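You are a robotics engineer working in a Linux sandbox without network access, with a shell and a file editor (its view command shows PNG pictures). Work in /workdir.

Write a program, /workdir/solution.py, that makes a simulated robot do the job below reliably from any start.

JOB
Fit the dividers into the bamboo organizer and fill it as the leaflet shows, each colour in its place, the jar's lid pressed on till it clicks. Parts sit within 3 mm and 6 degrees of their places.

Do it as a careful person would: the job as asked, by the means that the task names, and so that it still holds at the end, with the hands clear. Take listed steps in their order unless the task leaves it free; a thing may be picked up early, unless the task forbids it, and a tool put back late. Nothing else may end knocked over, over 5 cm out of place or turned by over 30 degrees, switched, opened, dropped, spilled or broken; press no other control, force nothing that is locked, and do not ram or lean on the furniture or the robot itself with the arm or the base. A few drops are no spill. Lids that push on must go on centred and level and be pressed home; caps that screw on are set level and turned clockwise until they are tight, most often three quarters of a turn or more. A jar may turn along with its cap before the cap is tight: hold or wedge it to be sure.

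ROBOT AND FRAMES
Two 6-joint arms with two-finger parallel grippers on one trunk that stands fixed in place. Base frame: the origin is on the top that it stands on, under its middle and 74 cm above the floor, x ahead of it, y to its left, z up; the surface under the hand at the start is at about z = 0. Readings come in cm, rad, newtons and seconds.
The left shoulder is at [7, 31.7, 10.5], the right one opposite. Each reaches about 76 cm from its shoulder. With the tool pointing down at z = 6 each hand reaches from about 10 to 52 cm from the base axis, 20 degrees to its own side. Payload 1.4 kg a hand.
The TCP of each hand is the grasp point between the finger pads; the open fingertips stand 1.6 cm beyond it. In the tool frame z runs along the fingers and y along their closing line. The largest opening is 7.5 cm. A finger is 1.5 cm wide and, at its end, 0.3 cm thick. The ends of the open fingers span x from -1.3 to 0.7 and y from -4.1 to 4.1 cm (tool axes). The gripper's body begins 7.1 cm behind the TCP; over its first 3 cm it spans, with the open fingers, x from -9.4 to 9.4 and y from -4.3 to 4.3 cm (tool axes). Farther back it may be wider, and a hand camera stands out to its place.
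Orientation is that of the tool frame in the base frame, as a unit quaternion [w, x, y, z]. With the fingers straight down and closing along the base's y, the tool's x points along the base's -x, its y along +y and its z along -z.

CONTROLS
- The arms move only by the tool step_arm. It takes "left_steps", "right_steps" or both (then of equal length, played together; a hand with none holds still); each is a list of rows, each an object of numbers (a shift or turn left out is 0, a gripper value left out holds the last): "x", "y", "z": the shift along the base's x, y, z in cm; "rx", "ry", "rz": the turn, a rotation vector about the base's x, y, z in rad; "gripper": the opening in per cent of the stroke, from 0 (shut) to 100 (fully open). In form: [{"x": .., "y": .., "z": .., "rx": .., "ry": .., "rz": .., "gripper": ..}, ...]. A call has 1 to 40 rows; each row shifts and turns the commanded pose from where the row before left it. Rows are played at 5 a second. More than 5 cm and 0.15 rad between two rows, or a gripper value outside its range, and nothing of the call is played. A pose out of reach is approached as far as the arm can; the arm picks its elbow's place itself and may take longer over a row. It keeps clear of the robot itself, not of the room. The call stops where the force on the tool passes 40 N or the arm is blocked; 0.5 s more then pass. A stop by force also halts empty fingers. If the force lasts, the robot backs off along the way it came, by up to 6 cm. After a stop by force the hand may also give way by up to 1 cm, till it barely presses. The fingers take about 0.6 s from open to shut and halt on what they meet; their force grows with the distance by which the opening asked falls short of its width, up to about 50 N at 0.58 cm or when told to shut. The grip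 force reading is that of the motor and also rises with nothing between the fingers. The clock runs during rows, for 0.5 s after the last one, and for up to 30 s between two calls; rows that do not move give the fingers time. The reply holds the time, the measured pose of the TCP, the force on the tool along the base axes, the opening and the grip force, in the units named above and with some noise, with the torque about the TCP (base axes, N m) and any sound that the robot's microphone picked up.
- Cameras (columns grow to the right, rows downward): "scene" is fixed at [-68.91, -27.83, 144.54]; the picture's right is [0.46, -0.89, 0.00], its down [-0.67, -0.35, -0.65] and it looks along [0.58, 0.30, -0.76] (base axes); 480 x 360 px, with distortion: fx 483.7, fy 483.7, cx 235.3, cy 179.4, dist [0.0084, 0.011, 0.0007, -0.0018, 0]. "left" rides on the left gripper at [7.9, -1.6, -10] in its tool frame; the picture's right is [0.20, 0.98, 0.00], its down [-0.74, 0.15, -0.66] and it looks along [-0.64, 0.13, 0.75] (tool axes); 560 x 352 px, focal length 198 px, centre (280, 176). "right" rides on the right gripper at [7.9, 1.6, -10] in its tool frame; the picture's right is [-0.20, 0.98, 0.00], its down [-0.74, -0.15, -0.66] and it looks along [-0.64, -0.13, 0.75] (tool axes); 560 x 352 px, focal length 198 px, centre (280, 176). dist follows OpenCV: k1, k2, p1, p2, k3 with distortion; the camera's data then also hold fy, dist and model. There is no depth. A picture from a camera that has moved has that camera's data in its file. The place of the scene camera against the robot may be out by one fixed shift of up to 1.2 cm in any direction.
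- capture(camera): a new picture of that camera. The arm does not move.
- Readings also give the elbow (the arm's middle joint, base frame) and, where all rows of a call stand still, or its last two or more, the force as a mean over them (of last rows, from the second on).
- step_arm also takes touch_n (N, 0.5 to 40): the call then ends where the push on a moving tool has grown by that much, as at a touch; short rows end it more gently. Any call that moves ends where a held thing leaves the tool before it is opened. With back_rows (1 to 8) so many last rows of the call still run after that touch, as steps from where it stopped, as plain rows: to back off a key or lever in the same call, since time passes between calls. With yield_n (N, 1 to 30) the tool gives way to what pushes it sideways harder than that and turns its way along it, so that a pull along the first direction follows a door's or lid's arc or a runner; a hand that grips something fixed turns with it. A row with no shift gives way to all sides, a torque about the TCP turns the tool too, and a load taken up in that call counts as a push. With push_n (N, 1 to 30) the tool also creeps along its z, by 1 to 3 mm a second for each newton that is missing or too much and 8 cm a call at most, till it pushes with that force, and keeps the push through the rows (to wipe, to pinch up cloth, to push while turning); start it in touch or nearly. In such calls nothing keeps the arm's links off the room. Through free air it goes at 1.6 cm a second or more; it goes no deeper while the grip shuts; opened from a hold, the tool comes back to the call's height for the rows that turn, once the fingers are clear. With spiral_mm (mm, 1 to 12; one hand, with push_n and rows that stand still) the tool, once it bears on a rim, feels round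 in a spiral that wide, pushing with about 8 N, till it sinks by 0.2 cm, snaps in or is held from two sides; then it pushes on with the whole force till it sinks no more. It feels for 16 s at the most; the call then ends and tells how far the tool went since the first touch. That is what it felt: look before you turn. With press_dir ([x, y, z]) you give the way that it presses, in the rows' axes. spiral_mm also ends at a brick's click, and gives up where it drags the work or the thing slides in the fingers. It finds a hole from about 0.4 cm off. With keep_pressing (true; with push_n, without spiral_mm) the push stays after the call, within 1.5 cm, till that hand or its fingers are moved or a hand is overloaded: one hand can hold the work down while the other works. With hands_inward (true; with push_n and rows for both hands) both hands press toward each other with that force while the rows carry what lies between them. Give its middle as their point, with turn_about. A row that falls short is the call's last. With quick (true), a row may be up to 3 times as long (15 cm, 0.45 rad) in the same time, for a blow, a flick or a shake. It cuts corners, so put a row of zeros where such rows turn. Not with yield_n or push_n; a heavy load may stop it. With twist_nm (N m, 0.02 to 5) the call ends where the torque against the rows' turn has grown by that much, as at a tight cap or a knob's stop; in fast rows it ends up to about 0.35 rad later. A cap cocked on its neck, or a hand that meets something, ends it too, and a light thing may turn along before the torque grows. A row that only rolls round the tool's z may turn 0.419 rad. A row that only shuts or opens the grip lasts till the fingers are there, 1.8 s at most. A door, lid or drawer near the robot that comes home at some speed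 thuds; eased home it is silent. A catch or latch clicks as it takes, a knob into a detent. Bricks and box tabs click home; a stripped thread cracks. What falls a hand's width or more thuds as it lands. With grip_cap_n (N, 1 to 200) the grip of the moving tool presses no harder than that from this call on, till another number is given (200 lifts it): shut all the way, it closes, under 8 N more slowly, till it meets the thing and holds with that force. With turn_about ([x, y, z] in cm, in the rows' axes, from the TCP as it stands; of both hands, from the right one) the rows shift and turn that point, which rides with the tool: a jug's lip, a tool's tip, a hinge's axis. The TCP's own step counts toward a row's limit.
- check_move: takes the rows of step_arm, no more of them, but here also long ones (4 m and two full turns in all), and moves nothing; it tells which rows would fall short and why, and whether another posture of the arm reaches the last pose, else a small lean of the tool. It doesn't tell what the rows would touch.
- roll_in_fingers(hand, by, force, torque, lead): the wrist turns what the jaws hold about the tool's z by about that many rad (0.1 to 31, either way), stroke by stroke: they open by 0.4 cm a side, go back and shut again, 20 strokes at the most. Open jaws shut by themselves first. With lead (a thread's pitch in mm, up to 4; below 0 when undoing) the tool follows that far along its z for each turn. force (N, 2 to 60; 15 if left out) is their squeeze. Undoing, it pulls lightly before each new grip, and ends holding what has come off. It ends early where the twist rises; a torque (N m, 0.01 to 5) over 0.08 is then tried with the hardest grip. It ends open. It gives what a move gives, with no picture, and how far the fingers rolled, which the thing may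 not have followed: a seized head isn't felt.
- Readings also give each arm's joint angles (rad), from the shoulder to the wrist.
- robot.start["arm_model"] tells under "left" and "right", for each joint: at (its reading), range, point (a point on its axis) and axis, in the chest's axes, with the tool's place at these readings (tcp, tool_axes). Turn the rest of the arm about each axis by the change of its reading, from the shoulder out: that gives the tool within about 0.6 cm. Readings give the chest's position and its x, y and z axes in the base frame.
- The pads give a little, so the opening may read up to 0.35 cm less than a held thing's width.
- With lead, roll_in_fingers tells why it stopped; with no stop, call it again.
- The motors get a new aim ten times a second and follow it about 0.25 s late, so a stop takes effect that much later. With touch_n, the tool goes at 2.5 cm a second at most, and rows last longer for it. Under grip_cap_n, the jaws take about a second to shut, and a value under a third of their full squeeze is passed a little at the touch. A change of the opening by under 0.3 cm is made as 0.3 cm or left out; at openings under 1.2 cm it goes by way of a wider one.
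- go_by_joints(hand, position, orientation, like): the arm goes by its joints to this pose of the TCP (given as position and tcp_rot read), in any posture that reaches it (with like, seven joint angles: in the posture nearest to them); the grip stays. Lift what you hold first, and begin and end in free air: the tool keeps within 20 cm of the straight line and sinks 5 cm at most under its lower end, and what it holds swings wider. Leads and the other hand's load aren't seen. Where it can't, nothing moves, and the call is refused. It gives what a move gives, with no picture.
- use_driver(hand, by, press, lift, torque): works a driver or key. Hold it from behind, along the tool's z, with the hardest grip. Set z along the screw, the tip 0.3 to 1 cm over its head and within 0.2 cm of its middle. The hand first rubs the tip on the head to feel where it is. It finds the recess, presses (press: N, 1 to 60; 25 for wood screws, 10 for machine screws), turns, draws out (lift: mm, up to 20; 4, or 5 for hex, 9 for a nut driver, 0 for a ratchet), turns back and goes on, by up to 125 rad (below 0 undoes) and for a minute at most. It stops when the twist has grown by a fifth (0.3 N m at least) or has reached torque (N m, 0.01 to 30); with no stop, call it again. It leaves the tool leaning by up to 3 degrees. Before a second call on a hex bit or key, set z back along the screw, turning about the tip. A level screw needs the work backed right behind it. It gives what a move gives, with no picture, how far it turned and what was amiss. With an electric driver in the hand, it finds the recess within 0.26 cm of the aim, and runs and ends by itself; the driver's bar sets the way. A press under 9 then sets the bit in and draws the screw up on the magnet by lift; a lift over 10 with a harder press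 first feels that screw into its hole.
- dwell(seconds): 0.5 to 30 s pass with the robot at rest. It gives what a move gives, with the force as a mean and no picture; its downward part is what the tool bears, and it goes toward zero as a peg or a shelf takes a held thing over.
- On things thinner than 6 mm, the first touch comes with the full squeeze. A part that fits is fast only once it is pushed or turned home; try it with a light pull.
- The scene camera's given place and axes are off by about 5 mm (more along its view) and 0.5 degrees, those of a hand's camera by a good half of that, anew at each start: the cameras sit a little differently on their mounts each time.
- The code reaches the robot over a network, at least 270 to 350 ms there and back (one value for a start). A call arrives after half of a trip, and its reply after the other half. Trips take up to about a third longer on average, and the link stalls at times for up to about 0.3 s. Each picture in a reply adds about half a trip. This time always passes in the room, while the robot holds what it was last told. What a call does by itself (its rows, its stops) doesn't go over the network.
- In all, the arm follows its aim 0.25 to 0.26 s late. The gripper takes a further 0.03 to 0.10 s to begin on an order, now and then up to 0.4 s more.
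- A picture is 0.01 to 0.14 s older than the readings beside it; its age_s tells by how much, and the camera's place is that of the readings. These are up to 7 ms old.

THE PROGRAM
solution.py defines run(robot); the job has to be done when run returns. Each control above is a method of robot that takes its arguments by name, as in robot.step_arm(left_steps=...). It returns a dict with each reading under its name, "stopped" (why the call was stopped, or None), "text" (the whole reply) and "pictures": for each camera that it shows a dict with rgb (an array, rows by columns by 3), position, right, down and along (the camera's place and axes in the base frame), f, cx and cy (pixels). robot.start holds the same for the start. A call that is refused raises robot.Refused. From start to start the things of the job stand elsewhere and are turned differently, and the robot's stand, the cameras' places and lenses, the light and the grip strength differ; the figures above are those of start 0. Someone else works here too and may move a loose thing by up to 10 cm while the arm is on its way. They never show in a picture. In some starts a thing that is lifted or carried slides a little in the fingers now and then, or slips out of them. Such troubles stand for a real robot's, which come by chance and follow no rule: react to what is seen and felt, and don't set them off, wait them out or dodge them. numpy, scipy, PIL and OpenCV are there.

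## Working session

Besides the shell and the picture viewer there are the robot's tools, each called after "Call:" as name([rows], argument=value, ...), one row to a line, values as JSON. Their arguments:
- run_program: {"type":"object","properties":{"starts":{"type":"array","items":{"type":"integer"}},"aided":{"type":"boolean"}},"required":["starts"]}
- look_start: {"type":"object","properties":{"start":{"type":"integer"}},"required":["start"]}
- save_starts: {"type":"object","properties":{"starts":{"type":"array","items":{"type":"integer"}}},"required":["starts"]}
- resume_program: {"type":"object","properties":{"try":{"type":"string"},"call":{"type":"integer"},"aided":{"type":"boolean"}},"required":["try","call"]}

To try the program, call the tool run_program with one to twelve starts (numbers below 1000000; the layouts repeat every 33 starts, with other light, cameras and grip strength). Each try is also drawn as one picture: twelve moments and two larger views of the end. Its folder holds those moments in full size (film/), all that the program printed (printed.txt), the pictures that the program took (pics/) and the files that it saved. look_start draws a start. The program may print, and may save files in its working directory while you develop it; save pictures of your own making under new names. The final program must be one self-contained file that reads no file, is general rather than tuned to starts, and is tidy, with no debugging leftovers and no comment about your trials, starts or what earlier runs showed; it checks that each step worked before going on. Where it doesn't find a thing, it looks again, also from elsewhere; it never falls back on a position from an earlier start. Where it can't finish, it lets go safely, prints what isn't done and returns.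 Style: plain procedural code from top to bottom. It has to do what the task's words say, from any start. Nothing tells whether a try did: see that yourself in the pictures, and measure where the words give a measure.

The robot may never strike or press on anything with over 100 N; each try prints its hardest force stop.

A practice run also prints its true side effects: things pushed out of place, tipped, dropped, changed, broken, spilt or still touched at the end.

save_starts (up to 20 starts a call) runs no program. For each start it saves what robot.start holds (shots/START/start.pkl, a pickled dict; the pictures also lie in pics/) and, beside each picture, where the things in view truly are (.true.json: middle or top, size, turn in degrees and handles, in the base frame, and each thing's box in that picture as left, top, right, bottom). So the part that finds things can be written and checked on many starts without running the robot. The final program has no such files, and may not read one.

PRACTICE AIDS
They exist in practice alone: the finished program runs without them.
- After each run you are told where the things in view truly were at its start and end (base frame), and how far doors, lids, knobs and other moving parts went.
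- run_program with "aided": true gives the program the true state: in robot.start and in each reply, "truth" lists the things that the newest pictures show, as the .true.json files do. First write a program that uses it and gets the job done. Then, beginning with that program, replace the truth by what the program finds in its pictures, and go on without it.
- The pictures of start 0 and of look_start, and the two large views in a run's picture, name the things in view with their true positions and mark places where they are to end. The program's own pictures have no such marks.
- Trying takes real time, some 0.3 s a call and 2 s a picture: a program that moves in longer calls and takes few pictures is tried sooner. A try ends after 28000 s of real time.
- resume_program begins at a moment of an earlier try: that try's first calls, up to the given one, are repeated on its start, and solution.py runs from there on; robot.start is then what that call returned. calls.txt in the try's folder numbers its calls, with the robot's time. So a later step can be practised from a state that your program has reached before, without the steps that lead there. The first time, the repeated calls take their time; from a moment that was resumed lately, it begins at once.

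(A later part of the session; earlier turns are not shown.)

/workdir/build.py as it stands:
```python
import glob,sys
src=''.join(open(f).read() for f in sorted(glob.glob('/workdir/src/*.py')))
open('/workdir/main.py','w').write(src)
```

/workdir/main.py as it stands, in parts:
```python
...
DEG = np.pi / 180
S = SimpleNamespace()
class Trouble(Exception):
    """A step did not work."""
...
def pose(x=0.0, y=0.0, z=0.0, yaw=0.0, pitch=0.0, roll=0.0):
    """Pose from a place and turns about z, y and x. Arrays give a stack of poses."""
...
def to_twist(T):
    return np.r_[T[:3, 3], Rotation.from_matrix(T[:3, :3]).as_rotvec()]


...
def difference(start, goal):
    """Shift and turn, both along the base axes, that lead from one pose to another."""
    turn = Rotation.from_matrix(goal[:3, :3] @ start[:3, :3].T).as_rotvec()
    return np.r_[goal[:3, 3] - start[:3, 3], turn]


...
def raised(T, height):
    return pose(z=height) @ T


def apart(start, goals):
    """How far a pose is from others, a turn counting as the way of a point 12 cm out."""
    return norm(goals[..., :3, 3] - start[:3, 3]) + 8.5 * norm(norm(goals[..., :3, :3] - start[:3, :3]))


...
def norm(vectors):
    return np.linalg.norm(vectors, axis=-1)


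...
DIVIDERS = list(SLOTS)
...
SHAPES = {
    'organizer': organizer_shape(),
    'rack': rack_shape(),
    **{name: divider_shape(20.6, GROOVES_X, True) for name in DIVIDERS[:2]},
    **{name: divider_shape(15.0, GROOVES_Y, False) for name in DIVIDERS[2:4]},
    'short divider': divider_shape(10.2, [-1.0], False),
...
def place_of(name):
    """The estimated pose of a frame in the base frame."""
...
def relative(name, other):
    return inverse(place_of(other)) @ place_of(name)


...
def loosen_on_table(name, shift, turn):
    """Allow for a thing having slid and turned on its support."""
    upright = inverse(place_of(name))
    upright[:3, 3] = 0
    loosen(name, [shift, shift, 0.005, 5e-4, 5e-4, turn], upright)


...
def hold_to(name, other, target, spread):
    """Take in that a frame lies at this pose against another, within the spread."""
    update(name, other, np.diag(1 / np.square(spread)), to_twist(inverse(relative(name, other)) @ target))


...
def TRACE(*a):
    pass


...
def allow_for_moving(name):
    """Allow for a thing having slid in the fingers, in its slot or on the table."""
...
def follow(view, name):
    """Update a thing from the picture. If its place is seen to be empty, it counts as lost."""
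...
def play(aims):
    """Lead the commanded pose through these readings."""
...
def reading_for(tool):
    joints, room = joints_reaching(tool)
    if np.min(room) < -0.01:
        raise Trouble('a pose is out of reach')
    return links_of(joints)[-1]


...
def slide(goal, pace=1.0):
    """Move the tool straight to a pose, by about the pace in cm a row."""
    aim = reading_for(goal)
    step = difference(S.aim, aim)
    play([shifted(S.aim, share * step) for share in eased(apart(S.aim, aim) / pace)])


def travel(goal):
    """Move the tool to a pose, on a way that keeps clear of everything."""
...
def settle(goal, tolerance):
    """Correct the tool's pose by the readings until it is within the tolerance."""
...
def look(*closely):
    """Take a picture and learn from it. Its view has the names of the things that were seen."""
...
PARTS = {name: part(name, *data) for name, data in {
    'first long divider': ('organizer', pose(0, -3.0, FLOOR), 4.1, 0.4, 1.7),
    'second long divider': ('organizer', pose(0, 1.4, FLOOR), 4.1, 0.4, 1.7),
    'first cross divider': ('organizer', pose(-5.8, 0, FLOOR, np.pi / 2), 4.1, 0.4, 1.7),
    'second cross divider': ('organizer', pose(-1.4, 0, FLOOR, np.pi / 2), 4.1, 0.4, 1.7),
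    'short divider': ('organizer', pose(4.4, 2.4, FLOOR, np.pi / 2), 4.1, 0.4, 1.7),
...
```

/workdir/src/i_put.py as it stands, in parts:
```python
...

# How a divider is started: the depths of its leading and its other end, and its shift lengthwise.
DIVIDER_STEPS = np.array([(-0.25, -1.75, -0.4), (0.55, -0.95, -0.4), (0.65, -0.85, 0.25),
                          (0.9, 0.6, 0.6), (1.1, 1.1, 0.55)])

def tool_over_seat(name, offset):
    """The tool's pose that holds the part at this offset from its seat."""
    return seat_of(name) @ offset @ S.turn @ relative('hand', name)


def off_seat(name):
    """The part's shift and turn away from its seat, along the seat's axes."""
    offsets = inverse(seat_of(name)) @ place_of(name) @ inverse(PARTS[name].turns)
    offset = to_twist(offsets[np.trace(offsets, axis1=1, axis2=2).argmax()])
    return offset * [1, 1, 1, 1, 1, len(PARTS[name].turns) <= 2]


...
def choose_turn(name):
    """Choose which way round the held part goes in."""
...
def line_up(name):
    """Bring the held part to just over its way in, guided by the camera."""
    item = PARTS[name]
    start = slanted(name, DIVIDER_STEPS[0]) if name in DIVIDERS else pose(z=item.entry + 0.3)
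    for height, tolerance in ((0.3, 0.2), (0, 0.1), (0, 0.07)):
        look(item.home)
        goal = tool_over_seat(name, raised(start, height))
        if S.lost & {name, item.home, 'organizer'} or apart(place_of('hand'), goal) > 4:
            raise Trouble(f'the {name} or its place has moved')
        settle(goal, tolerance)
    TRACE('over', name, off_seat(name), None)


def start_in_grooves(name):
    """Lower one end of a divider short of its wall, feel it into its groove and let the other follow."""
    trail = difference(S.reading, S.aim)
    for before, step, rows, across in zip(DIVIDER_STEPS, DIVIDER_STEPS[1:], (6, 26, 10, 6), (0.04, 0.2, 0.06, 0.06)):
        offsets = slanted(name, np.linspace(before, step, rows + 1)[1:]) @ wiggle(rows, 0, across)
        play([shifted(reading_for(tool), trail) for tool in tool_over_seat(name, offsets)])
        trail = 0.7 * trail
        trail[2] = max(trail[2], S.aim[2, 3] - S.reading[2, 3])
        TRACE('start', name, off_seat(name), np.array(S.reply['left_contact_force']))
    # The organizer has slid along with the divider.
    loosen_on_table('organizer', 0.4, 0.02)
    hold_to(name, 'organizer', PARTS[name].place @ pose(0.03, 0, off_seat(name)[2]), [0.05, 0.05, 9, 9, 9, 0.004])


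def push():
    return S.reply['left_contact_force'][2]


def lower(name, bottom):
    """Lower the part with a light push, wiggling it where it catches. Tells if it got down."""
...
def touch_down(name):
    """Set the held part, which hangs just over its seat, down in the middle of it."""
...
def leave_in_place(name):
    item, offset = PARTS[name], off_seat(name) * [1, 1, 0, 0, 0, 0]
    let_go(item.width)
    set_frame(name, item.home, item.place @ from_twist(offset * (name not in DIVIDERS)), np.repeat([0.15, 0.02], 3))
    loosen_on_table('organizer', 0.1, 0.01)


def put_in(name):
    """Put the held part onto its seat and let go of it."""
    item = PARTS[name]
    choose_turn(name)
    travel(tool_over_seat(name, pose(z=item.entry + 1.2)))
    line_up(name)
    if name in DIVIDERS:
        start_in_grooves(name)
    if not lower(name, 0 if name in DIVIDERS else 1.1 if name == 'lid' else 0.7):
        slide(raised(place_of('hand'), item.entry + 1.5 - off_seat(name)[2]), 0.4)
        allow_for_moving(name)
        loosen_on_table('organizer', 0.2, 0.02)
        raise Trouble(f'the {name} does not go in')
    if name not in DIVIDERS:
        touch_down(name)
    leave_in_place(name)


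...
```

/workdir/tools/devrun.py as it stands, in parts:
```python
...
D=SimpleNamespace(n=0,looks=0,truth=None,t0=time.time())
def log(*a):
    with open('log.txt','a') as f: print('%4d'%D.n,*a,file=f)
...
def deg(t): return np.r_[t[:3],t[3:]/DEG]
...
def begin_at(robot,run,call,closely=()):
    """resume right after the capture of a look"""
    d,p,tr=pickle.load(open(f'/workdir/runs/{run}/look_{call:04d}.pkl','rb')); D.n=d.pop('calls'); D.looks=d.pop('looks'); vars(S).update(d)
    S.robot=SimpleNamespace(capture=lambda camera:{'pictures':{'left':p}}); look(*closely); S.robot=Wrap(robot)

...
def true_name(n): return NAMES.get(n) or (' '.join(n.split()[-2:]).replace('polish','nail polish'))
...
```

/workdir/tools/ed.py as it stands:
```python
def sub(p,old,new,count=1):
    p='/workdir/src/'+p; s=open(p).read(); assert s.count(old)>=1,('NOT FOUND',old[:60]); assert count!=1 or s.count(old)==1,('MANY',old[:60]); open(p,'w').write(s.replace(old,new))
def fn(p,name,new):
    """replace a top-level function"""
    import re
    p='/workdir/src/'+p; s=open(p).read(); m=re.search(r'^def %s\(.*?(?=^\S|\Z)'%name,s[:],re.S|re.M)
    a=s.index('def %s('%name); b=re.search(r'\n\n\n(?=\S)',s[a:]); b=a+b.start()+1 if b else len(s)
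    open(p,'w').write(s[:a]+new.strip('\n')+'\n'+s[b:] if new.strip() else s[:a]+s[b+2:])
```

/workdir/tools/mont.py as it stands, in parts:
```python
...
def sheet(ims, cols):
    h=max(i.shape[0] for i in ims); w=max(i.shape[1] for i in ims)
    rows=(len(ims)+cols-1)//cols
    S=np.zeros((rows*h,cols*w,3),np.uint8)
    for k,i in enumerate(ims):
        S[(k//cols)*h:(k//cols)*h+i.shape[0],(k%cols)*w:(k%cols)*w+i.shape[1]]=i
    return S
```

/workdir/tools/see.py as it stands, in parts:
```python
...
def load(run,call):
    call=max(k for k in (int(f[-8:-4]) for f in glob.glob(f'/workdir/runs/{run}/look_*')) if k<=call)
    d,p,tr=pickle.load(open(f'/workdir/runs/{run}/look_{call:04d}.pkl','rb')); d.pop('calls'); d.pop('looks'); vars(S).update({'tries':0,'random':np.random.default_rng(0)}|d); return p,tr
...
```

```bash
cd /workdir
python3 - <<'E'
import sys; sys.path.insert(0,'tools')
from ed import *
s=open('src/i_put.py').read()
a=s.index('# How a divider is started'); b=s.index('def tool_over_seat')
s=s[:a]+'''# A divider's stance: the depths of its leading and its other end under the rim, and its shift lengthwise.
HOVERING = np.array([-0.3, -1.7, -0.2])


'''+s[b:]
s=s.replace("slanted(name, DIVIDER_STEPS[0])","slanted(name, HOVERING)")
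open('src/i_put.py','w').write(s)
fn('i_put.py','slanted','''
def slanted(name, stances):
    """A divider's offsets from its seat in these stances."""
    leading, other, along = stances.T
    return pose(along, 0, PARTS[name].entry - (leading + other) / 2,
                pitch=(leading - other) / (2 * SHAPES[name].half[0]))


def stance_of(name):
    along, _, height, _, pitch, _ = off_seat(name)
    slant = pitch * SHAPES[name].half[0]
    return np.array([PARTS[name].entry - height + slant, PARTS[name].entry - height - slant, along])
''')
fn('i_put.py','start_in_grooves','''
def take_stance(name, stance, rows, sweeps=(0, 0)):
    """Lead a divider to a stance, sweeping its two ends sideways. Gives the stance that it reaches."""
    stances = S.stance + np.minimum(np.arange(1, rows + 1) / 6, 1)[:, None] * (np.array(stance) - S.stance)
    wave = np.sin(np.arange(1, rows + 1) * np.pi / 6) * S.random.choice([-1, 1])
    aside = pose(y=np.mean(sweeps) * wave, yaw=-np.diff(sweeps) * wave / (2 * SHAPES[name].half[0]))
    play(list(reading_for(tool_over_seat(name, slanted(name, stances) @ aside))))
    S.stance = np.array(stance)
    TRACE('start', name, off_seat(name), np.r_[stance_of(name), S.reply['left_contact_force']])
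    return stance_of(name)


def start_in_grooves(name):
    """Feel one end of a divider into its groove and let the other follow. Tells if both are in."""
    S.stance = HOVERING
    if take_stance(name, (0.45, -1.0, -0.2), 6, (0.05, 0.05))[0] < 0.25:
        take_stance(name, (0.45, -1.0, -0.7), 6, (0.1, 0.1))
    for sweep in (0, 0.45, 0.6, 0.7):
        if take_stance(name, (0.6, -0.8, 0.15), 24 if sweep else 6, (sweep, sweep))[2] < -0.22 and not sweep:
            continue
        for sweep in (0.1, 0.5):
            if take_stance(name, (0.75, 0.5, 0.5), 12, (0, sweep))[1] > 0.25:
                return True
    return False
''')
sub('i_put.py',"""    if name in DIVIDERS:
        start_in_grooves(name)
    if not lower(""","""    if name in DIVIDERS and not start_in_grooves(name) or not lower(""")
E
python3 build.py; cat > tools/x_ins.py <<'E'
import sys; sys.path.insert(0,'/workdir/tools')
from devrun import *
def trials(robot,run,call,name,errs):
    begin_at(robot,run,call,['organizer']); P=PARTS[name]; true=P.place.copy()
    for e in errs:
        P.place=true
        try:
            settle(tool_over_seat(name,slanted(name,HOVERING)),0.3); look('organizer'); look('organizer')
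            T=[t for t in D.truth if t['name']==true_name(name)]; o=[t for t in D.truth if 'organizer' in t['name']][0]
            c=(place_of(name)@pose(z=2))[:3,3]; t=min(T,key=lambda t:norm(t['centre']-c))
            log('TRIAL',e,'org',o['centre'],o['yaw'] if 'yaw' in o else '', 'tilt',t['tilt'],'inhand',deg(to_twist(relative('hand',name)))[[0,2,4]])
            P.place=true@pose(e[0],e[1],0,e[2]*DEG); settle(tool_over_seat(name,slanted(name,HOVERING)),0.07)
            n=D.n; ok=start_in_grooves(name)
            st=take_stance(name,(1.4,1.4,0.2),6) if ok else stance_of(name)
            log('OUTCOME',e,ok,D.n-n,st)
            slide(raised(place_of('hand'),5.6-off_seat(name)[2]),0.5); allow_for_moving(name); loosen_on_table('organizer',.2,.02); P.place=true; look('organizer')
        except Trouble as t: log('TROUBLE',t); break
E
cat > solution.py <<'E'
import sys; sys.path.insert(0,'/workdir/tools')
from x_ins import *
def run(robot):
    trials(robot,'021_start52',261,'second cross divider',[(0,0,0),(0,0,0),(0,0,0),(.2,0,0),(-.2,0,0),(0,.15,0),(0,-.15,0),(0,0,1),(0,0,-1),(-.2,.15,0),(-.2,-.15,0),(.2,.15,0),(.2,-.15,0),(0,.3,0),(0,-.3,0),(.35,0,0),(-.35,0,0),(0,0,0)])
E
grep -n "^26[01] " runs/021_start52/calls.txt; python3 -c "
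import pickle;print(pickle.load(open('runs/021_start52/look_0261.pkl','rb'))[2][0])"
```

```text
260:260 559.6 s capture
261:261 561.0 s capture
{'name': 'bamboo organizer', 'centre': [46.7, 2.8, 2.3], 'size': [22.0, 16.4, 4.6], 'yaw': 107.0, 'tilt': 0, 'foot_top_z': [0.0, 4.6]}
```

Call:
resume_program(try="021_start52", call=261, aided=true)

```text
start 52: the program ran to its end; ended at 1278 s after 306 calls; force stops 0; side effects: divider cross1 is still touched; picture: runs/022_start52/film.png
truly, at the start (base frame, cm): bamboo organizer middle [50.2, 1.0, 2.3], turned -178.0 degrees; long divider middle [75.5, 4.2, 2.5], turned 151.0 degrees; long divider middle [77.1, 7.2, 2.5], turned 151.0 degrees; cross divider middle [78.8, 10.2, 2.5], turned 151.0 degrees; cross divider middle [80.4, 13.2, 2.5], turned 151.0 degrees; short divider middle [82.1, 16.2, 2.5], turned 151.0 degrees; red nail polish middle [40.9, 18.6, 4.0], turned 143.0 degrees; teal nail polish middle [27.6, 12.7, 4.0], turned -155.0 degrees; yellow nail polish middle [29.8, 20.1, 4.0], turned 172.0 degrees; blue nail polish middle [10.7, 10.6, 4.0], turned 180.0 degrees; lipstick stand middle [31.9, -2.6, 2.7], turned -179.0 degrees; pink lipstick middle [35.8, 12.3, 3.6], turned 167.0 degrees; orange lipstick middle [30.3, 3.2, 3.6], turned -159.0 degrees; purple lipstick middle [20.3, 14.0, 3.6], turned -156.0 degrees; cotton swab jar middle [17.5, 2.2, 3.5], turned 180.0 degrees; jar lid middle [26.4, -9.4, 0.7], turned 167.0 degrees
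truly, at the end (base frame, cm): bamboo organizer middle [44.3, 2.1, 2.3], turned 103.0 degrees; long divider middle [43.0, 1.9, 2.5], turned 103.0 degrees; long divider middle [47.2, 2.7, 2.5], turned 103.0 degrees; cross divider middle [44.7, 0.5, 7.6], turned -167.0 degrees; cross divider middle [45.6, -3.5, 2.5], turned -167.0 degrees; short divider middle [64.6, 27.8, 2.5], turned 169.0 degrees; red nail polish middle [40.9, 18.6, 4.0], turned 143.0 degrees; teal nail polish middle [27.6, 12.7, 4.0], turned -155.0 degrees; yellow nail polish middle [29.8, 20.1, 4.0], turned 172.0 degrees; blue nail polish middle [10.7, 10.6, 4.0], turned 180.0 degrees; lipstick stand middle [30.8, -0.7, 2.7], turned -172.0 degrees; pink lipstick middle [35.7, 12.5, 3.6], turned 165.0 degrees; orange lipstick middle [30.3, 3.2, 3.6], turned -159.0 degrees; purple lipstick middle [20.3, 14.0, 3.6], turned -156.0 degrees; cotton swab jar middle [17.5, 2.2, 3.5], turned 180.0 degrees; leaflet middle [54.3, -22.5, 13.3], turned -171.0 degrees
```

```bash
cd /workdir; grep -v weak runs/022_start52/log.txt | sed 's/ \+/ /g; s/second cross divider//' | grep -E "TRIAL|OUTCOME|TROUBLE" | cut -c1-140;  grep -v weak runs/022_start52/log.txt | sed 's/ \+/ /g; s/second cross divider//' | head -36 | cut -c1-140
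```

```text
 263 TRIAL (0, 0, 0) org [46.7, 2.8, 2.3] 107.0 tilt 5 inhand [-0.63 3.9 0.19]
 278 OUTCOME (0, 0, 0) False 11 [ 0.52 -0.15 -0.16]
 284 TRIAL (0, 0, 0) org [46.7, 2.8, 2.3] 107.0 tilt 4 inhand [-0.59 3.84 0.2 ]
 292 OUTCOME (0, 0, 0) True 5 [1.36 1.14 0.01]
 298 TRIAL (0, 0, 0) org [46.5, 2.7, 2.3] 107.0 tilt 4 inhand [-0.58 3.86 0.16]
 305 OUTCOME (0, 0, 0) True 4 [ 1.33 1.14 -0.06]
 311 TRIAL (0.2, 0, 0) org [46.5, 2.7, 2.3] 107.0 tilt 5 inhand [-0.58 3.86 0.17]
 326 OUTCOME (0.2, 0, 0) False 11 [ 0.51 -0.22 -0.2 ]
 332 TRIAL (-0.2, 0, 0) org [46.5, 2.7, 2.3] 107.0 tilt 4 inhand [-0.56 3.78 0.3 ]
 344 OUTCOME (-0.2, 0, 0) True 8 [ 1.43 1.31 -0.01]
 350 TRIAL (0, 0.15, 0) org [46.6, 2.6, 2.3] 107.0 tilt 5 inhand [-0.58 3.84 0.31]
 364 OUTCOME (0, 0.15, 0) False 11 [ 0.46 -0.21 -0.25]
 369 TRIAL (0, -0.15, 0) org [46.6, 2.6, 2.3] 107.0 tilt 4 inhand [-0.53 3.8 0.54]
 378 OUTCOME (0, -0.15, 0) True 5 [ 1.37 1.09 -0.11]
 383 TRIAL (0, 0, 1) org [46.5, 2.5, 2.3] 107.0 tilt 5 inhand [-0.52 3.87 -0.75]
 398 OUTCOME (0, 0, 1) False 11 [ 0.69 -0. -0.08]
 403 TRIAL (0, 0, -1) org [46.1, 2.5, 2.3] 106.0 tilt 6 inhand [-0.54 3.84 0.97]
 412 OUTCOME (0, 0, -1) True 5 [ 1.51 1.21 -0.16]
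 417 TRIAL (-0.2, 0.15, 0) org [46.1, 2.5, 2.3] 105.0 tilt 6 inhand [-0.57 3.84 0.99]
 434 OUTCOME (-0.2, 0.15, 0) False 13 [ 0.62 -0.09 -0.21]
 439 TRIAL (-0.2, -0.15, 0) org [45.8, 2.5, 2.3] 105.0 tilt 6 inhand [-0.57 3.82 0.89]
 445 OUTCOME (-0.2, -0.15, 0) True 4 [ 1.48 1.17 -0.06]
 450 TRIAL (0.2, 0.15, 0) org [45.8, 2.5, 2.3] 105.0 tilt 7 inhand [-0.66 4.12 1.05]
 463 OUTCOME (0.2, 0.15, 0) False 11 [ 0.65 -0.04 -0.15]
 468 TRIAL (0.2, -0.15, 0) org [45.2, 2.4, 2.3] 104.0 tilt 5 inhand [-0.58 4.07 0.81]
 477 OUTCOME (0.2, -0.15, 0) True 5 [ 1.42 1.19 -0.06]
 483 TRIAL (0, 0.3, 0) org [45.1, 2.3, 2.3] 104.0 tilt 6 inhand [-0.59 4.1 0.8 ]
 498 OUTCOME (0, 0.3, 0) False 13 [ 0.64 -0.15 -0.13]
 503 TRIAL (0, -0.3, 0) org [45.2, 2.3, 2.3] 103.0 tilt 6 inhand [-0.54 3.99 0.73]
 510 OUTCOME (0, -0.3, 0) True 5 [1.38 1.17 0.13]
 515 TRIAL (0.35, 0, 0) org [45.0, 2.3, 2.3] 103.0 tilt 6 inhand [-0.51 4. 0.64]
 530 OUTCOME (0.35, 0, 0) False 11 [ 0.56 -0.15 0.03]
 535 TRIAL (-0.35, 0, 0) org [45.0, 2.2, 2.3] 104.0 tilt 5 inhand [-0.51 3.83 0.67]
 552 OUTCOME (-0.35, 0, 0) False 13 [ 0.51 -0.18 0.17]
 557 TRIAL (0, 0, 0) org [44.6, 2.3, 2.3] 103.0 tilt 5 inhand [-0.58 3.76 0.84]
 565 OUTCOME (0, 0, 0) True 5 [1.42 1.23 0.25]
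 263 TRIAL (0, 0, 0) org [46.7, 2.8, 2.3] 107.0 tilt 5 inhand [-0.63 3.9 0.19]
 268 start  [-0.41 0.14 4.35 0.31 6. 0.11] [ 0.53 -1.04 -0.41 0.5 1.5 0.3 ]
 269 start  [-0.44 0.16 4.27 0.26 6.61 0.11] [ 0.7 -1.03 -0.44 3.9 0.2 1.8 ]
 270 start  [-0.05 0.17 4.22 0.46 5.87 -0.06] [ 0.65 -0.89 -0.05 -0.7 1.5 -0.5 ]
 271 start  [-0.04 0.17 3.98 0.21 2.54 0.1 ] [ 0.45 -0.22 -0.04 0.2 -0.6 6.7 ]
 272 start  [-0.07 0.25 3.95 0.65 2.52 0.48] [ 0.48 -0.18 -0.07 -1. -1.1 7.8 ]
 273 start  [ 0.01 0.13 4.07 -0.19 5.52 -0.02] [ 0.75 -0.69 0.01 1.5 -1.7 0. ]
 274 start  [-0.04 0.21 4. 0.16 2.46 0. ] [ 0.42 -0.22 -0.04 -0.6 -0.2 6.3 ]
 275 start  [-0.09 0.2 3.97 0.19 2.4 -0.37] [ 0.45 -0.18 -0.09 -0.9 -0.1 4.7 ]
 276 start  [ 0.06 0.24 4.04 0.13 5.5 -0.1 ] [ 0.78 -0.66 0.06 2.1 -1.9 1.2 ]
 277 start  [-0.1 0.24 3.96 0.49 2.43 -0.07] [ 0.46 -0.18 -0.1 0.1 0. 6. ]
 278 start  [-0.16 0.34 3.92 0.58 2.57 0.27] [ 0.52 -0.15 -0.16 -1.4 0.7 3.9 ]
 278 OUTCOME (0, 0, 0) False 11 [ 0.52 -0.15 -0.16]
 284 TRIAL (0, 0, 0) org [46.7, 2.8, 2.3] 107.0 tilt 4 inhand [-0.59 3.84 0.2 ]
 288 start  [-0.32 -0.05 4.54 -0.19 5.62 0.03] [ 0.3 -1.17 -0.32 0.2 -0.4 1.4 ]
 289 start  [-0.02 -0.04 4.21 -0.51 5.55 -0.14] [ 0.62 -0.83 -0.02 1.4 -0.2 0.7 ]
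 290 start  [-0.04 -0.02 3.67 -0.27 2.25 0.02] [ 0.73 0.14 -0.04 0.9 -0.8 -0.2 ]
 291 start  [ 0.15 0.03 3.49 -0.12 1.66 0.46] [ 0.83 0.39 0.15 -0.5 1.7 0.1 ]
 292 start  [ 0.01 -0.08 2.85 -0.35 0.83 0.41] [ 1.36 1.14 0.01 -1.7 1.2 -0.5 ]
 292 OUTCOME (0, 0, 0) True 5 [1.36 1.14 0.01]
 298 TRIAL (0, 0, 0) org [46.5, 2.7, 2.3] 107.0 tilt 4 inhand [-0.58 3.86 0.16]
 302 start  [-0.29 -0.06 4.41 -0.41 5.61 -0.07] [ 0.43 -1.04 -0.29 -0.4 0.4 0.6 ]
 303 start  [-0.02 -0.13 3.99 -0.47 5.49 -0.19] [ 0.83 -0.61 -0.02 1.1 -1.4 -0.3 ]
 304 start  [ 0.06 -0.01 3.56 -0.17 1.93 -0.06] [0.79 0.28 0.06 0.2 0.4 0.1 ]
 305 start  [-0.06 -0.11 2.86 -0.28 0.71 0.09] [ 1.33 1.14 -0.06 0.2 0. 0.4 ]
 305 OUTCOME (0, 0, 0) True 4 [ 1.33 1.14 -0.06]
 311 TRIAL (0.2, 0, 0) org [46.5, 2.7, 2.3] 107.0 tilt 5 inhand [-0.58 3.86 0.17]
 316 start  [-0.29 -0.07 4.46 -0.24 5.83 0.13] [ 0.41 -1.12 -0.29 0.5 -0.3 2.5 ]
 317 start  [-0.29 -0.03 4.3 -0.3 6.34 0.14] [ 0.63 -1.03 -0.29 2.4 -0.5 1.9 ]
 318 start  [-0.36 0.24 4.24 -0.02 6.57 0.18] [ 0.72 -1. -0.36 1.9 -1.8 1.9 ]
 319 start  [-0.11 0.07 3.92 0.07 2.66 0.13] [ 0.53 -0.17 -0.11 -2.3 1.2 4.7 ]
 320 start  [-0.15 0.16 3.96 0.1 2.5 -0.12] [ 0.47 -0.19 -0.15 -1.2 1.9 1.5 ]
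 321 start  [-0.05 0.21 4.31 0.43 5.8 0.06] [ 0.55 -0.97 -0.05 -1.4 2. 0.4 ]
 322 start  [-0.12 0.24 3.96 0.26 2.77 -0.04] [ 0.5 -0.23 -0.12 -2.2 0.8 3.3 ]
 323 start  [-0.15 0.34 3.99 0.26 2.78 -0.04] [ 0.47 -0.26 -0.15 -0.7 -1.5 6.1 ]
 324 start  [-0.05 0.22 4.04 -0.02 5.48 -0.07] [ 0.78 -0.66 -0.05 1.5 -1.3 0.8 ]
```

```bash
cd /workdir; grep -v weak runs/022_start52/log.txt | sed 's/ \+/ /g; s/second cross divider//' | awk '$1>=350 && $1<=412 || $1>=483 && $1<=510' | cut -c1-110; cd tools; export OMP_NUM_THREADS=1; python3 see.py 022_start52 287 301 k=3 raw=2 n=2 closely=organizer "crop=(130,0,400,200)"
```

```text
 350 TRIAL (0, 0.15, 0) org [46.6, 2.6, 2.3] 107.0 tilt 5 inhand [-0.58 3.84 0.31]
 354 start  [-0.48 0.09 4.44 0.28 6.12 -0.04] [ 0.46 -1.14 -0.48 -0.1 1.2 -0.3 ]
 355 start  [-0.33 0.06 4.42 0.12 6.05 -0.1 ] [ 0.48 -1.11 -0.33 0.5 1.1 1.4 ]
 356 start  [-0.33 0.32 4.26 0.27 6.15 -0.04] [ 0.65 -0.97 -0.33 1.2 -1. 0.8 ]
 357 start  [-0.14 0.19 3.89 0.45 2.62 0.47] [ 0.55 -0.14 -0.14 0.6 0. 5.2 ]
 358 start  [-0.15 0.21 3.91 0.52 2.62 0.69] [ 0.53 -0.16 -0.15 -0.9 -1.2 4.3 ]
 359 start  [-0.07 0.28 4.06 0.15 5.69 -0.14] [ 0.79 -0.7 -0.07 0.6 -1.8 1.6 ]
 360 start  [-0.16 0.23 3.94 0.54 2.74 0.32] [ 0.52 -0.2 -0.16 0. -1.9 5.9 ]
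 361 start  [-0.22 0.26 3.95 0.48 2.64 0.58] [ 0.5 -0.19 -0.22 -0.3 0. 3.1 ]
 362 start  [-0.02 0.22 4.02 0.11 5.67 0.13] [ 0.83 -0.66 -0.02 0.8 -1. 2. ]
 363 start  [-0.18 0.09 3.94 0.18 2.82 0.32] [ 0.53 -0.21 -0.18 0.1 -0.9 4.3 ]
 364 start  [-0.25 0.14 3.97 -0.06 2.58 0.03] [ 0.46 -0.21 -0.25 -1.1 1. 1.4 ]
 364 OUTCOME (0, 0.15, 0) False 11 [ 0.46 -0.21 -0.25]
 369 TRIAL (0, -0.15, 0) org [46.6, 2.6, 2.3] 107.0 tilt 4 inhand [-0.53 3.8 0.54]
 374 start  [-0.43 -0.09 4.4 -0.33 5.86 0.11] [ 0.47 -1.07 -0.43 -0.5 0.4 -0.3 ]
 375 start  [-0.12 -0.06 4.11 -0.35 5.63 -0.14] [ 0.73 -0.75 -0.12 1.3 -0.7 0.3 ]
 376 start  [-0.03 0.07 3.69 -0.21 2.28 0.12] [ 0.71 0.11 -0.03 -1.3 1.5 -1.3 ]
 377 start  [-0.01 0.01 3.35 -0.14 1.91 0.45] [ 1. 0.5 -0.01 2.1 0.1 -0.8 ]
 378 start  [-0.11 -0.08 2.87 -0.01 1.08 0.39] [ 1.37 1.09 -0.11 -1.1 0.2 0.8 ]
 378 OUTCOME (0, -0.15, 0) True 5 [ 1.37 1.09 -0.11]
 383 TRIAL (0, 0, 1) org [46.5, 2.5, 2.3] 107.0 tilt 5 inhand [-0.52 3.87 -0.75]
 388 start  [-0.47 0.07 4.48 0.17 5.94 0.27] [ 0.39 -1.16 -0.47 1.1 -0.9 0.7 ]
 389 start  [-0.33 0.05 4.25 -0.19 6.39 0.16] [ 0.68 -0.99 -0.33 1.7 0. 0.9 ]
 390 start  [-0.37 0.19 4.21 0.14 6.35 0.4 ] [ 0.72 -0.94 -0.37 1.8 -2.2 0.2 ]
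 391 start  [-0.26 0.13 3.9 0.21 2.82 0.3 ] [ 0.57 -0.17 -0.26 0.2 0. 2.5 ]
 392 start  [-0.27 0.19 3.8 0.48 2.79 0.68] [ 0.67 -0.06 -0.27 0.8 0.1 4.3 ]
 393 start  [-0.26 0.32 4.08 0.41 6.23 0.19] [ 0.83 -0.8 -0.26 1. -1.6 0.3 ]
 394 start  [-0.24 0.16 3.84 0.37 2.56 0.48] [ 0.6 -0.07 -0.24 2.6 -1.2 3.8 ]
 395 start  [-0.17 0.11 3.79 0.35 2.56 0.12] [ 0.64 -0.03 -0.17 -0.2 1.4 0.9 ]
 396 start  [-0.12 0.04 4.26 0.17 5.61 0.13] [ 0.57 -0.9 -0.12 0.2 1.1 -0.7 ]
 397 start  [-0.18 0.04 3.82 -0.03 2.92 0.27] [ 0.66 -0.1 -0.18 -1.9 -0.6 2.7 ]
 398 start  [-0.08 0.11 3.76 0.41 2.65 0.6 ] [ 0.69 -0. -0.08 -1. -0.7 6.1 ]
 398 OUTCOME (0, 0, 1) False 11 [ 0.69 -0. -0.08]
 403 TRIAL (0, 0, -1) org [46.1, 2.5, 2.3] 106.0 tilt 6 inhand [-0.54 3.84 0.97]
 408 start  [-0.34 -0.03 4.35 -0.01 5.62 -0.07] [ 0.49 -0.98 -0.34 0.6 -0.3 0.2 ]
 409 start  [-0.04 0.05 4.07 -0.15 5.68 -0.39] [ 0.77 -0.71 -0.04 1.4 -0.7 0.1 ]
 410 start  [-0.11 -0.01 3.66 -0.13 2.4 0.28] [ 0.75 0.12 -0.11 -0.5 0.4 -0.1 ]
 411 start  [ 0.13 -0.06 3.51 -0.25 1.63 -0.06] [ 0.8 0.37 0.13 -0.3 2.4 -0.4 ]
 412 start  [-0.16 -0.21 2.74 -0.62 1.14 0.34] [ 1.51 1.21 -0.16 -0.6 0.1 0.9 ]
 412 OUTCOME (0, 0, -1) True 5 [ 1.51 1.21 -0.16]
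 483 TRIAL (0, 0.3, 0) org [45.1, 2.3, 2.3] 104.0 tilt 6 inhand [-0.59 4.1 0.8 ]
 486 start  [-0.23 0.09 4.32 -0.25 5.73 0.14] [ 0.53 -0.97 -0.23 -1.4 0.5 0.8 ]
 487 start  [-0.16 0.08 4.22 -0.52 6.31 0.27] [ 0.71 -0.94 -0.16 0.3 1.4 -0.8 ]
 488 start  [-0.18 0.07 3.94 -0.37 2.96 0.53] [ 0.54 -0.23 -0.18 0.1 -0.5 4.9 ]
 489 start  [-0.18 0.22 3.88 0.04 2.8 0.37] [ 0.59 -0.15 -0.18 -0.4 1.7 1.8 ]
 490 start  [-0.16 0.28 4.17 0.29 6.25 0.44] [ 0.75 -0.88 -0.16 1.6 -1.3 0.3 ]
 491 start  [-0.14 0.21 3.91 0.14 2.93 0.59] [ 0.57 -0.19 -0.14 1.3 -0.8 2.9 ]
 492 start  [-0.09 0.33 3.86 0.31 2.75 0.14] [ 0.6 -0.12 -0.09 -0.6 0.3 1. ]
 493 start  [-0.01 0.28 4.23 0.31 5.85 0.32] [ 0.64 -0.9 -0.01 -0.1 1.5 -0.1 ]
 494 start  [0.03 0.28 3.93 0.13 2.7 0.37] [ 0.53 -0.18 0.03 -1.9 -1. 3.9 ]
 495 start  [0.03 0.29 3.79 0.14 2.59 0.12] [ 0.65 -0.03 0.03 -2.6 0.7 2.8 ]
 496 start  [-0.12 0.46 4.09 0.12 5.89 0.18] [ 0.78 -0.77 -0.12 -0.2 -1.1 0.5 ]
 497 start  [0.01 0.33 3.86 0.13 2.62 0.4 ] [ 0.58 -0.1 0.01 -1. -0.2 2.2 ]
 498 start  [-0.13 0.32 3.85 0.53 2.99 0.62] [ 0.64 -0.15 -0.13 -1.5 -1.5 6. ]
 498 OUTCOME (0, 0.3, 0) False 13 [ 0.64 -0.15 -0.13]
 503 TRIAL (0, -0.3, 0) org [45.2, 2.3, 2.3] 103.0 tilt 6 inhand [-0.54 3.99 0.73]
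 506 start  [-0.2 0.06 4.36 -0.62 5.64 0.09] [ 0.48 -1. -0.2 -0.3 -0.6 0.2 ]
 507 start  [ 0.13 0.12 4.15 -0.68 5.69 -0.01] [ 0.7 -0.79 0.13 1.1 0. 3. ]
 508 start  [ 0.14 0.17 3.63 -0.08 2.14 0.4 ] [ 0.75 0.19 0.14 -0.3 2.4 0.5 ]
 509 start  [ 0.23 0.14 3.44 -0.2 1.98 -0.05] [ 0.92 0.4 0.23 0. 1.4 -0.5 ]
 510 start  [ 0.13 0.1 2.82 -0.25 0.77 0.09] [ 1.38 1.17 0.13 -2. 3.3 1.8 ]
 510 OUTCOME (0, -0.3, 0) True 5 [1.38 1.17 0.13]
287 seen ['organizer', 'rack', 'red polish', 'second cross divider'] lost set()
301 seen ['organizer', 'rack', 'red polish', 'second cross divider'] lost set()
```

```bash
cd /workdir; grep -v weak runs/022_start52/log.txt | sed 's/ \+/ /g; s/second cross divider//' | grep -A2 TRIAL | grep -v "^--" | cut -c1-100 | sed 's/org.*//' | awk '{printf "%s", $0; if (NR%3==0) print ""}' | sed 's/start \+\[[^]]*\]//g'; cd tools; python3 - <<'E'
from see import *
ims=[]
for run,c,crop in (('021_start53',29,(150,20,330,110)),('021_start53',71,(200,0,420,110)),('021_start53',33,(60,0,300,120))):
    p,_=load(run,c); im=p['rgb'][crop[1]:crop[3],crop[0]:crop[2],::-1]; ims.append(cv2.resize(np.uint8((im/255.)**.7*255),(880,440),interpolation=cv2.INTER_CUBIC))
cv2.imwrite('../v/a.png',sheet(ims,2))
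E
```

```text
 263 TRIAL (0, 0, 0)  268  [ 0.53 -1.04 -0.41 0.5 1.5 0.3 ] 269  [ 0.7 -1.03 -0.44 3.9 0.2 1.8 ]
 284 TRIAL (0, 0, 0)  288  [ 0.3 -1.17 -0.32 0.2 -0.4 1.4 ] 289  [ 0.62 -0.83 -0.02 1.4 -0.2 0.7 ]
 298 TRIAL (0, 0, 0)  302  [ 0.43 -1.04 -0.29 -0.4 0.4 0.6 ] 303  [ 0.83 -0.61 -0.02 1.1 -1.4 -0.3 ]
 311 TRIAL (0.2, 0, 0)  316  [ 0.41 -1.12 -0.29 0.5 -0.3 2.5 ] 317  [ 0.63 -1.03 -0.29 2.4 -0.5 1.9 ]
 332 TRIAL (-0.2, 0, 0)  337  [ 0.44 -1.04 -0.32 -0.1 0.1 0.3 ] 338  [ 0.75 -0.82 -0.18 1.7 -1. 0. ]
 350 TRIAL (0, 0.15, 0)  354  [ 0.46 -1.14 -0.48 -0.1 1.2 -0.3 ] 355  [ 0.48 -1.11 -0.33 0.5 1.1 1.4 ]
 369 TRIAL (0, -0.15, 0)  374  [ 0.47 -1.07 -0.43 -0.5 0.4 -0.3 ] 375  [ 0.73 -0.75 -0.12 1.3 -0.7 0.3 ]
 383 TRIAL (0, 0, 1)  388  [ 0.39 -1.16 -0.47 1.1 -0.9 0.7 ] 389  [ 0.68 -0.99 -0.33 1.7 0. 0.9 ]
 403 TRIAL (0, 0, -1)  408  [ 0.49 -0.98 -0.34 0.6 -0.3 0.2 ] 409  [ 0.77 -0.71 -0.04 1.4 -0.7 0.1 ]
 417 TRIAL (-0.2, 0.15, 0)  422  [ 0.59 -0.91 -0.3 -0.4 0.2 -0.1 ] 423  [ 0.73 -0.83 -0.13 -0.6 -0.4 -0.6 ]
 439 TRIAL (-0.2, -0.15, 0)  442  [ 0.57 -0.92 -0.36 -0.8 1.1 -0.1 ] 443  [ 0.79 -0.75 -0.1 0.1 -0.9 -0.2 ]
 450 TRIAL (0.2, 0.15, 0)  453  [ 0.43 -1.13 -0.42 0.3 0.3 0. ] 454  [ 0.66 -1.03 -0.35 1.4 1.2 0.4 ]
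 468 TRIAL (0.2, -0.15, 0)  473  [ 0.44 -1.06 -0.33 0.2 -0.4 -0.5 ] 474  [ 0.78 -0.72 -0.06 1.2 -0.4 -0.3 ]
 483 TRIAL (0, 0.3, 0)  486  [ 0.53 -0.97 -0.23 -1.4 0.5 0.8 ] 487  [ 0.71 -0.94 -0.16 0.3 1.4 -0.8 ]
 503 TRIAL (0, -0.3, 0)  506  [ 0.48 -1. -0.2 -0.3 -0.6 0.2 ] 507  [ 0.7 -0.79 0.13 1.1 0. 3. ]
 515 TRIAL (0.35, 0, 0)  520  [ 0.35 -1.21 -0.29 0.4 -0.6 1.6 ] 521  [ 0.5 -1.21 -0.24 0.7 1.5 0.2 ]
 535 TRIAL (-0.35, 0, 0)  540  [ 0.36 -1.14 -0.22 0. -1. 0.3 ] 541  [ 0.64 -0.89 0.12 1.4 -0.4 1.5 ]
 557 TRIAL (0, 0, 0)  561  [ 0.45 -1.09 -0.19 0. 1.5 0.2 ] 562  [ 0.66 -0.92 0.12 1.7 -0.3 -0.1 ]
```

View /workdir/v/a.png

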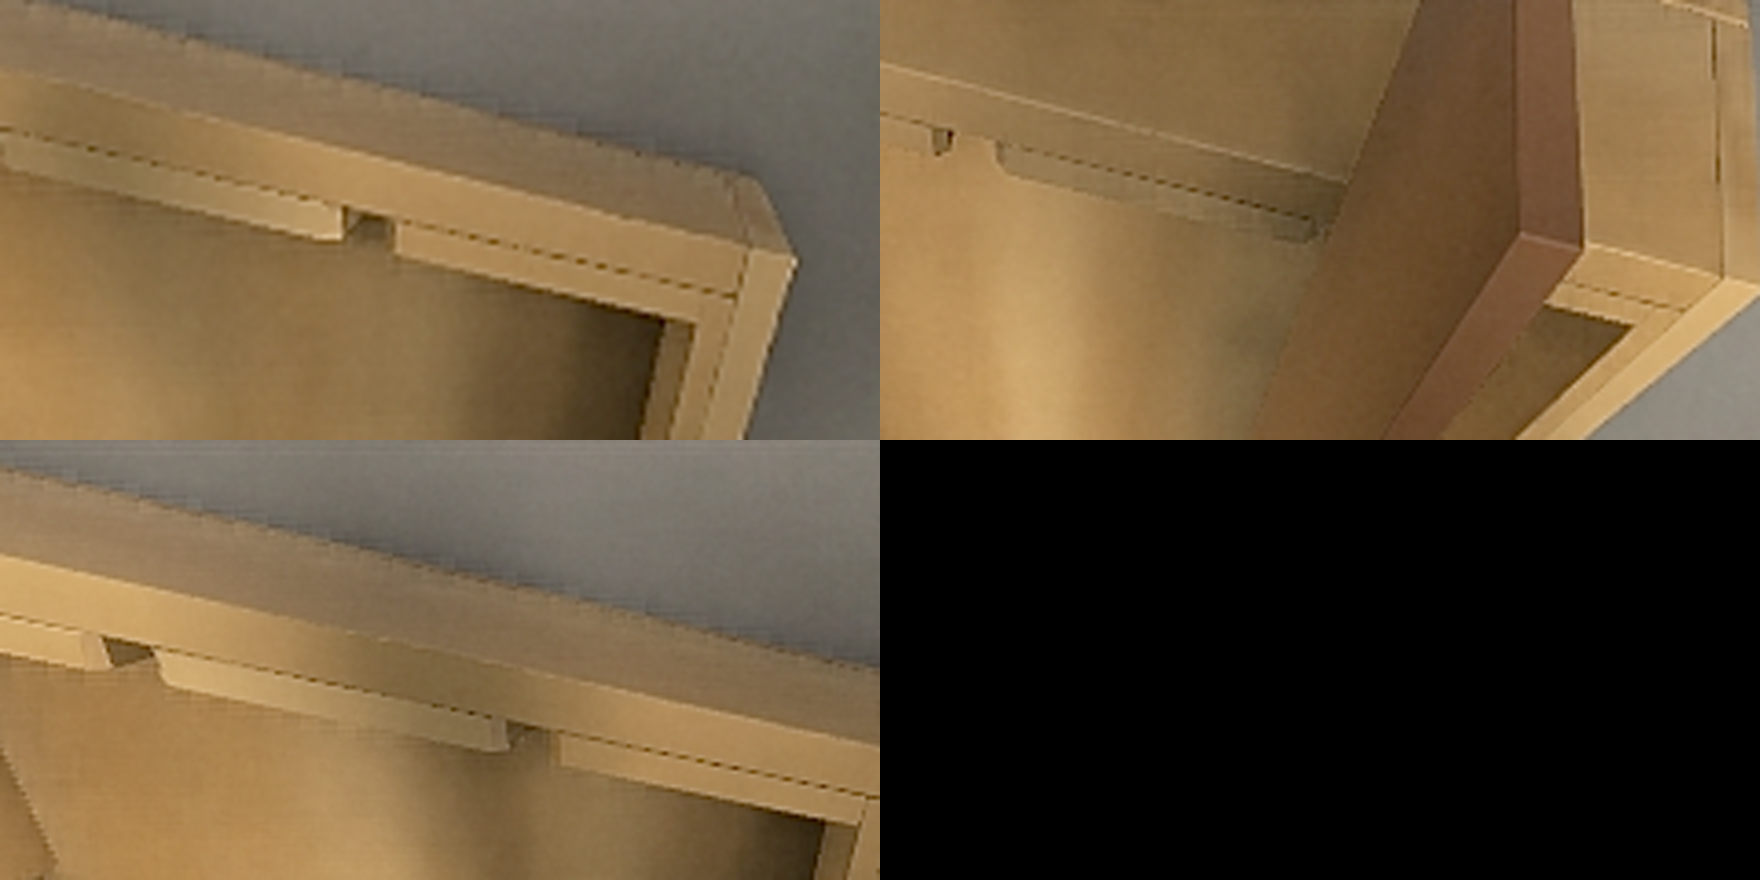

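```bash
cd /workdir; python3 - <<'E'
import sys; sys.path.insert(0,'tools')
from ed import *
sub('i_put.py',"HOVERING = np.array([-0.3, -1.7, -0.2])","""HOVERING = np.array([-0.35, -1.75, -0.12])
# Offsets from the seat at which a part is tried, one after the other.
TRIAL_OFFSETS = pose([0, -0.1, 0.05, 0.1, -0.1, 0, -0.2], [0, -0.15, 0.15, -0.15, 0.15, -0.3, 0.3])""")
fn('i_put.py','take_stance','''
def take_stance(name, offset, stance, rows, sweep=0.0):
    """Lead a divider to a stance, with a sideways sweep of its other end. Gives the stance that it reaches."""
    shares = np.arange(1, rows + 1) / rows
    wave = sweep * np.sin(2 * np.pi * shares) / 2
    offsets = offset @ slanted(name, S.stance + shares[:, None] * (np.array(stance) - S.stance))
    aims = reading_for(tool_over_seat(name, offsets @ pose(y=wave, yaw=-wave / SHAPES[name].half[0])))
    play(list(pose(*S.trail) @ aims))
    S.stance = np.array(stance)
    TRACE('start', name, off_seat(name), np.r_[stance_of(name), S.reply['left_contact_force']])
    return stance_of(name)
''')
fn('i_put.py','start_in_grooves','''
def start_in_grooves(name, offset):
    """Lower one end of a divider into its groove, push it home and let the other follow. Tells if it did."""
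    S.stance, S.trail = HOVERING, difference(S.reading, S.aim)[:3]
    for depth in (0.2, 0.33, 0.46):
        take_stance(name, offset, HOVERING + [depth, depth, 0], 1)
        S.trail[:2] = difference(S.reading, S.aim)[:2]
    if not (take_stance(name, offset, (0.6, -0.8, -0.1), 4)[0] > 0.28
            and take_stance(name, offset, (0.65, -0.6, 0.25), 3)[0] > 0.3
            and take_stance(name, offset, (0.8, 0.45, 0.45), 10, 0.15)[1] > -0.08
            and take_stance(name, offset, (1.15, 0.95, 0.4), 8, 0.3)[1] > 0.3):
        return False
    # The organizer has slid along with the divider.
    loosen_on_table('organizer', 0.2, 0.01)
    hold_to(name, 'organizer', PARTS[name].place @ pose(0.05, 0, off_seat(name)[2]), [0.1, 0.1, 9, 9, 9, 0.01])
    return True
''')
fn('i_put.py','line_up','''
def line_up(name, offset):
    """Bring the held part to just over its way in, guided by the camera."""
    item = PARTS[name]
    start = offset @ (slanted(name, HOVERING) if name in DIVIDERS else pose(z=item.entry + 0.3))
    for height, tolerance in ((0.3, 0.2), (0, 0.1), (0, 0.07)):
        look(item.home)
        goal = tool_over_seat(name, raised(start, height))
        if S.lost & {name, item.home, 'organizer'} or apart(place_of('hand'), goal) > 4:
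            raise Trouble(f'the {name} or its place has moved')
        settle(goal, tolerance)
    TRACE('over', name, off_seat(name), None)
''')
fn('i_put.py','lower','''
def lower(name, offset, bottom):
    """Lower the part with a light push, wiggling it where it catches. Tells if it got down."""
    aim = height = lowest = off_seat(name)[2]
    stalls, free = 0, np.clip(push(), -1, 1)
    while stalls < 5:
        tight = stalls > 0 or name in DIVIDERS[2:] and 1.7 < height < 2.9
        before, aim = aim, max(aim - (0.3 if tight else 0.55), height - (0.45 if stalls % 2 else 0.75), bottom - 0.3)
        rows, size = (10, 0.1 + 0.07 * stalls) if tight else (3, 0)
        offsets = offset @ pose(z=np.linspace(before, aim, rows + 1)[1:]) @ wiggle(rows, size)
        play(list(reading_for(tool_over_seat(name, offsets))))
        height = off_seat(name)[2]
        TRACE('lower', name, np.array([aim, height, stalls]), np.array(S.reply['left_contact_force']))
        if height < bottom + (0.25 if push() - free > 4 else 0.15):
            return True
        stalls = stalls + 1 if push() - free > 4 or height > lowest - 0.12 else 0
        lowest = min(lowest, height)
    return False
''')
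fn('i_put.py','wiggle','''
def wiggle(rows, size):
    """Offsets that sweep to and fro: lengthwise, crosswise and about the upright axis."""
    phase = S.random.uniform(0, 100) + np.arange(rows)
    size = size * np.minimum(1, np.arange(rows)[::-1] / 2)
    return pose(size * np.sin(0.8 * phase), size * np.sin(1.13 * phase), 0, 0.08 * size * np.sin(0.61 * phase))
''')
fn('i_put.py','put_in','''
def goes_in(name, offset):
    """Try the held part at this offset from its seat. If it catches, lift it out again."""
    item = PARTS[name]
    line_up(name, offset)
    if name in DIVIDERS:
        inside = start_in_grooves(name, offset) and lower(name, np.eye(4), 0)
    else:
        inside = lower(name, offset, 1.1 if name == 'lid' else 0.7)
    if not inside:
        TRACE('caught', name, off_seat(name), None)
        slide(raised(place_of('hand'), item.entry + 1.3 - off_seat(name)[2]), 0.4)
        allow_for_moving(name)
        loosen_on_table('organizer', 0.2, 0.02)
    return inside


def put_in(name):
    """Put the held part onto its seat and let go of it."""
    choose_turn(name)
    travel(tool_over_seat(name, pose(z=PARTS[name].entry + 1.2)))
    if not any(goes_in(name, offset) for offset in TRIAL_OFFSETS):
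        raise Trouble(f'the {name} does not go in')
    if name not in DIVIDERS:
        touch_down(name)
    leave_in_place(name)
''')
s=open('tools/x_ins.py').read()
s=s.replace("P.place=true@pose(e[0],e[1],0,e[2]*DEG); settle(tool_over_seat(name,slanted(name,HOVERING)),0.07)","off=pose(e[0],e[1],0,e[2]*DEG); settle(tool_over_seat(name,off@slanted(name,HOVERING)),0.07)").replace("start_in_grooves(name)","start_in_grooves(name,off)").replace("take_stance(name,(1.4,1.4,0.2),6) if ok else stance_of(name)","stance_of(name)")
open('tools/x_ins.py','w').write(s)
E
python3 build.py; python3 -c "import solution"
```

```text
(no output)
```

Call:
resume_program(try="021_start52", call=261, aided=true)

```text
start 52: the program ran to its end; ended at 925 s after 258 calls; force stops 0; side effects: divider cross1 is still touched; picture: runs/023_start52/film.png
truly, at the start (base frame, cm): bamboo organizer middle [50.2, 1.0, 2.3], turned -178.0 degrees; long divider middle [75.5, 4.2, 2.5], turned 151.0 degrees; long divider middle [77.1, 7.2, 2.5], turned 151.0 degrees; cross divider middle [78.8, 10.2, 2.5], turned 151.0 degrees; cross divider middle [80.4, 13.2, 2.5], turned 151.0 degrees; short divider middle [82.1, 16.2, 2.5], turned 151.0 degrees; red nail polish middle [40.9, 18.6, 4.0], turned 143.0 degrees; teal nail polish middle [27.6, 12.7, 4.0], turned -155.0 degrees; yellow nail polish middle [29.8, 20.1, 4.0], turned 172.0 degrees; blue nail polish middle [10.7, 10.6, 4.0], turned 180.0 degrees; lipstick stand middle [31.9, -2.6, 2.7], turned -179.0 degrees; pink lipstick middle [35.8, 12.3, 3.6], turned 167.0 degrees; orange lipstick middle [30.3, 3.2, 3.6], turned -159.0 degrees; purple lipstick middle [20.3, 14.0, 3.6], turned -156.0 degrees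; cotton swab jar middle [17.5, 2.2, 3.5], turned 180.0 degrees; jar lid middle [26.4, -9.4, 0.7], turned 167.0 degrees
truly, at the end (base frame, cm): bamboo organizer middle [45.6, 2.4, 2.3], turned 106.0 degrees; long divider middle [44.3, 2.0, 2.5], turned 106.0 degrees; long divider middle [48.5, 3.1, 2.5], turned 106.0 degrees; cross divider middle [45.9, 0.6, 8.1], turned -164.0 degrees; cross divider middle [47.2, -3.2, 2.5], turned -164.0 degrees; short divider middle [64.6, 27.8, 2.5], turned 169.0 degrees; red nail polish middle [40.9, 18.6, 4.0], turned 143.0 degrees; teal nail polish middle [27.6, 12.7, 4.0], turned -155.0 degrees; yellow nail polish middle [29.8, 20.1, 4.0], turned 172.0 degrees; blue nail polish middle [10.7, 10.6, 4.0], turned 180.0 degrees; lipstick stand middle [31.9, -2.7, 2.7], turned 180.0 degrees; pink lipstick middle [35.8, 12.3, 3.6], turned 167.0 degrees; orange lipstick middle [30.3, 3.2, 3.6], turned -159.0 degrees; purple lipstick middle [20.3, 14.0, 3.6], turned -156.0 degrees; cotton swab jar middle [17.5, 2.2, 3.5], turned 180.0 degrees; leaflet middle [54.3, -22.5, 13.3], turned -171.0 degrees
```

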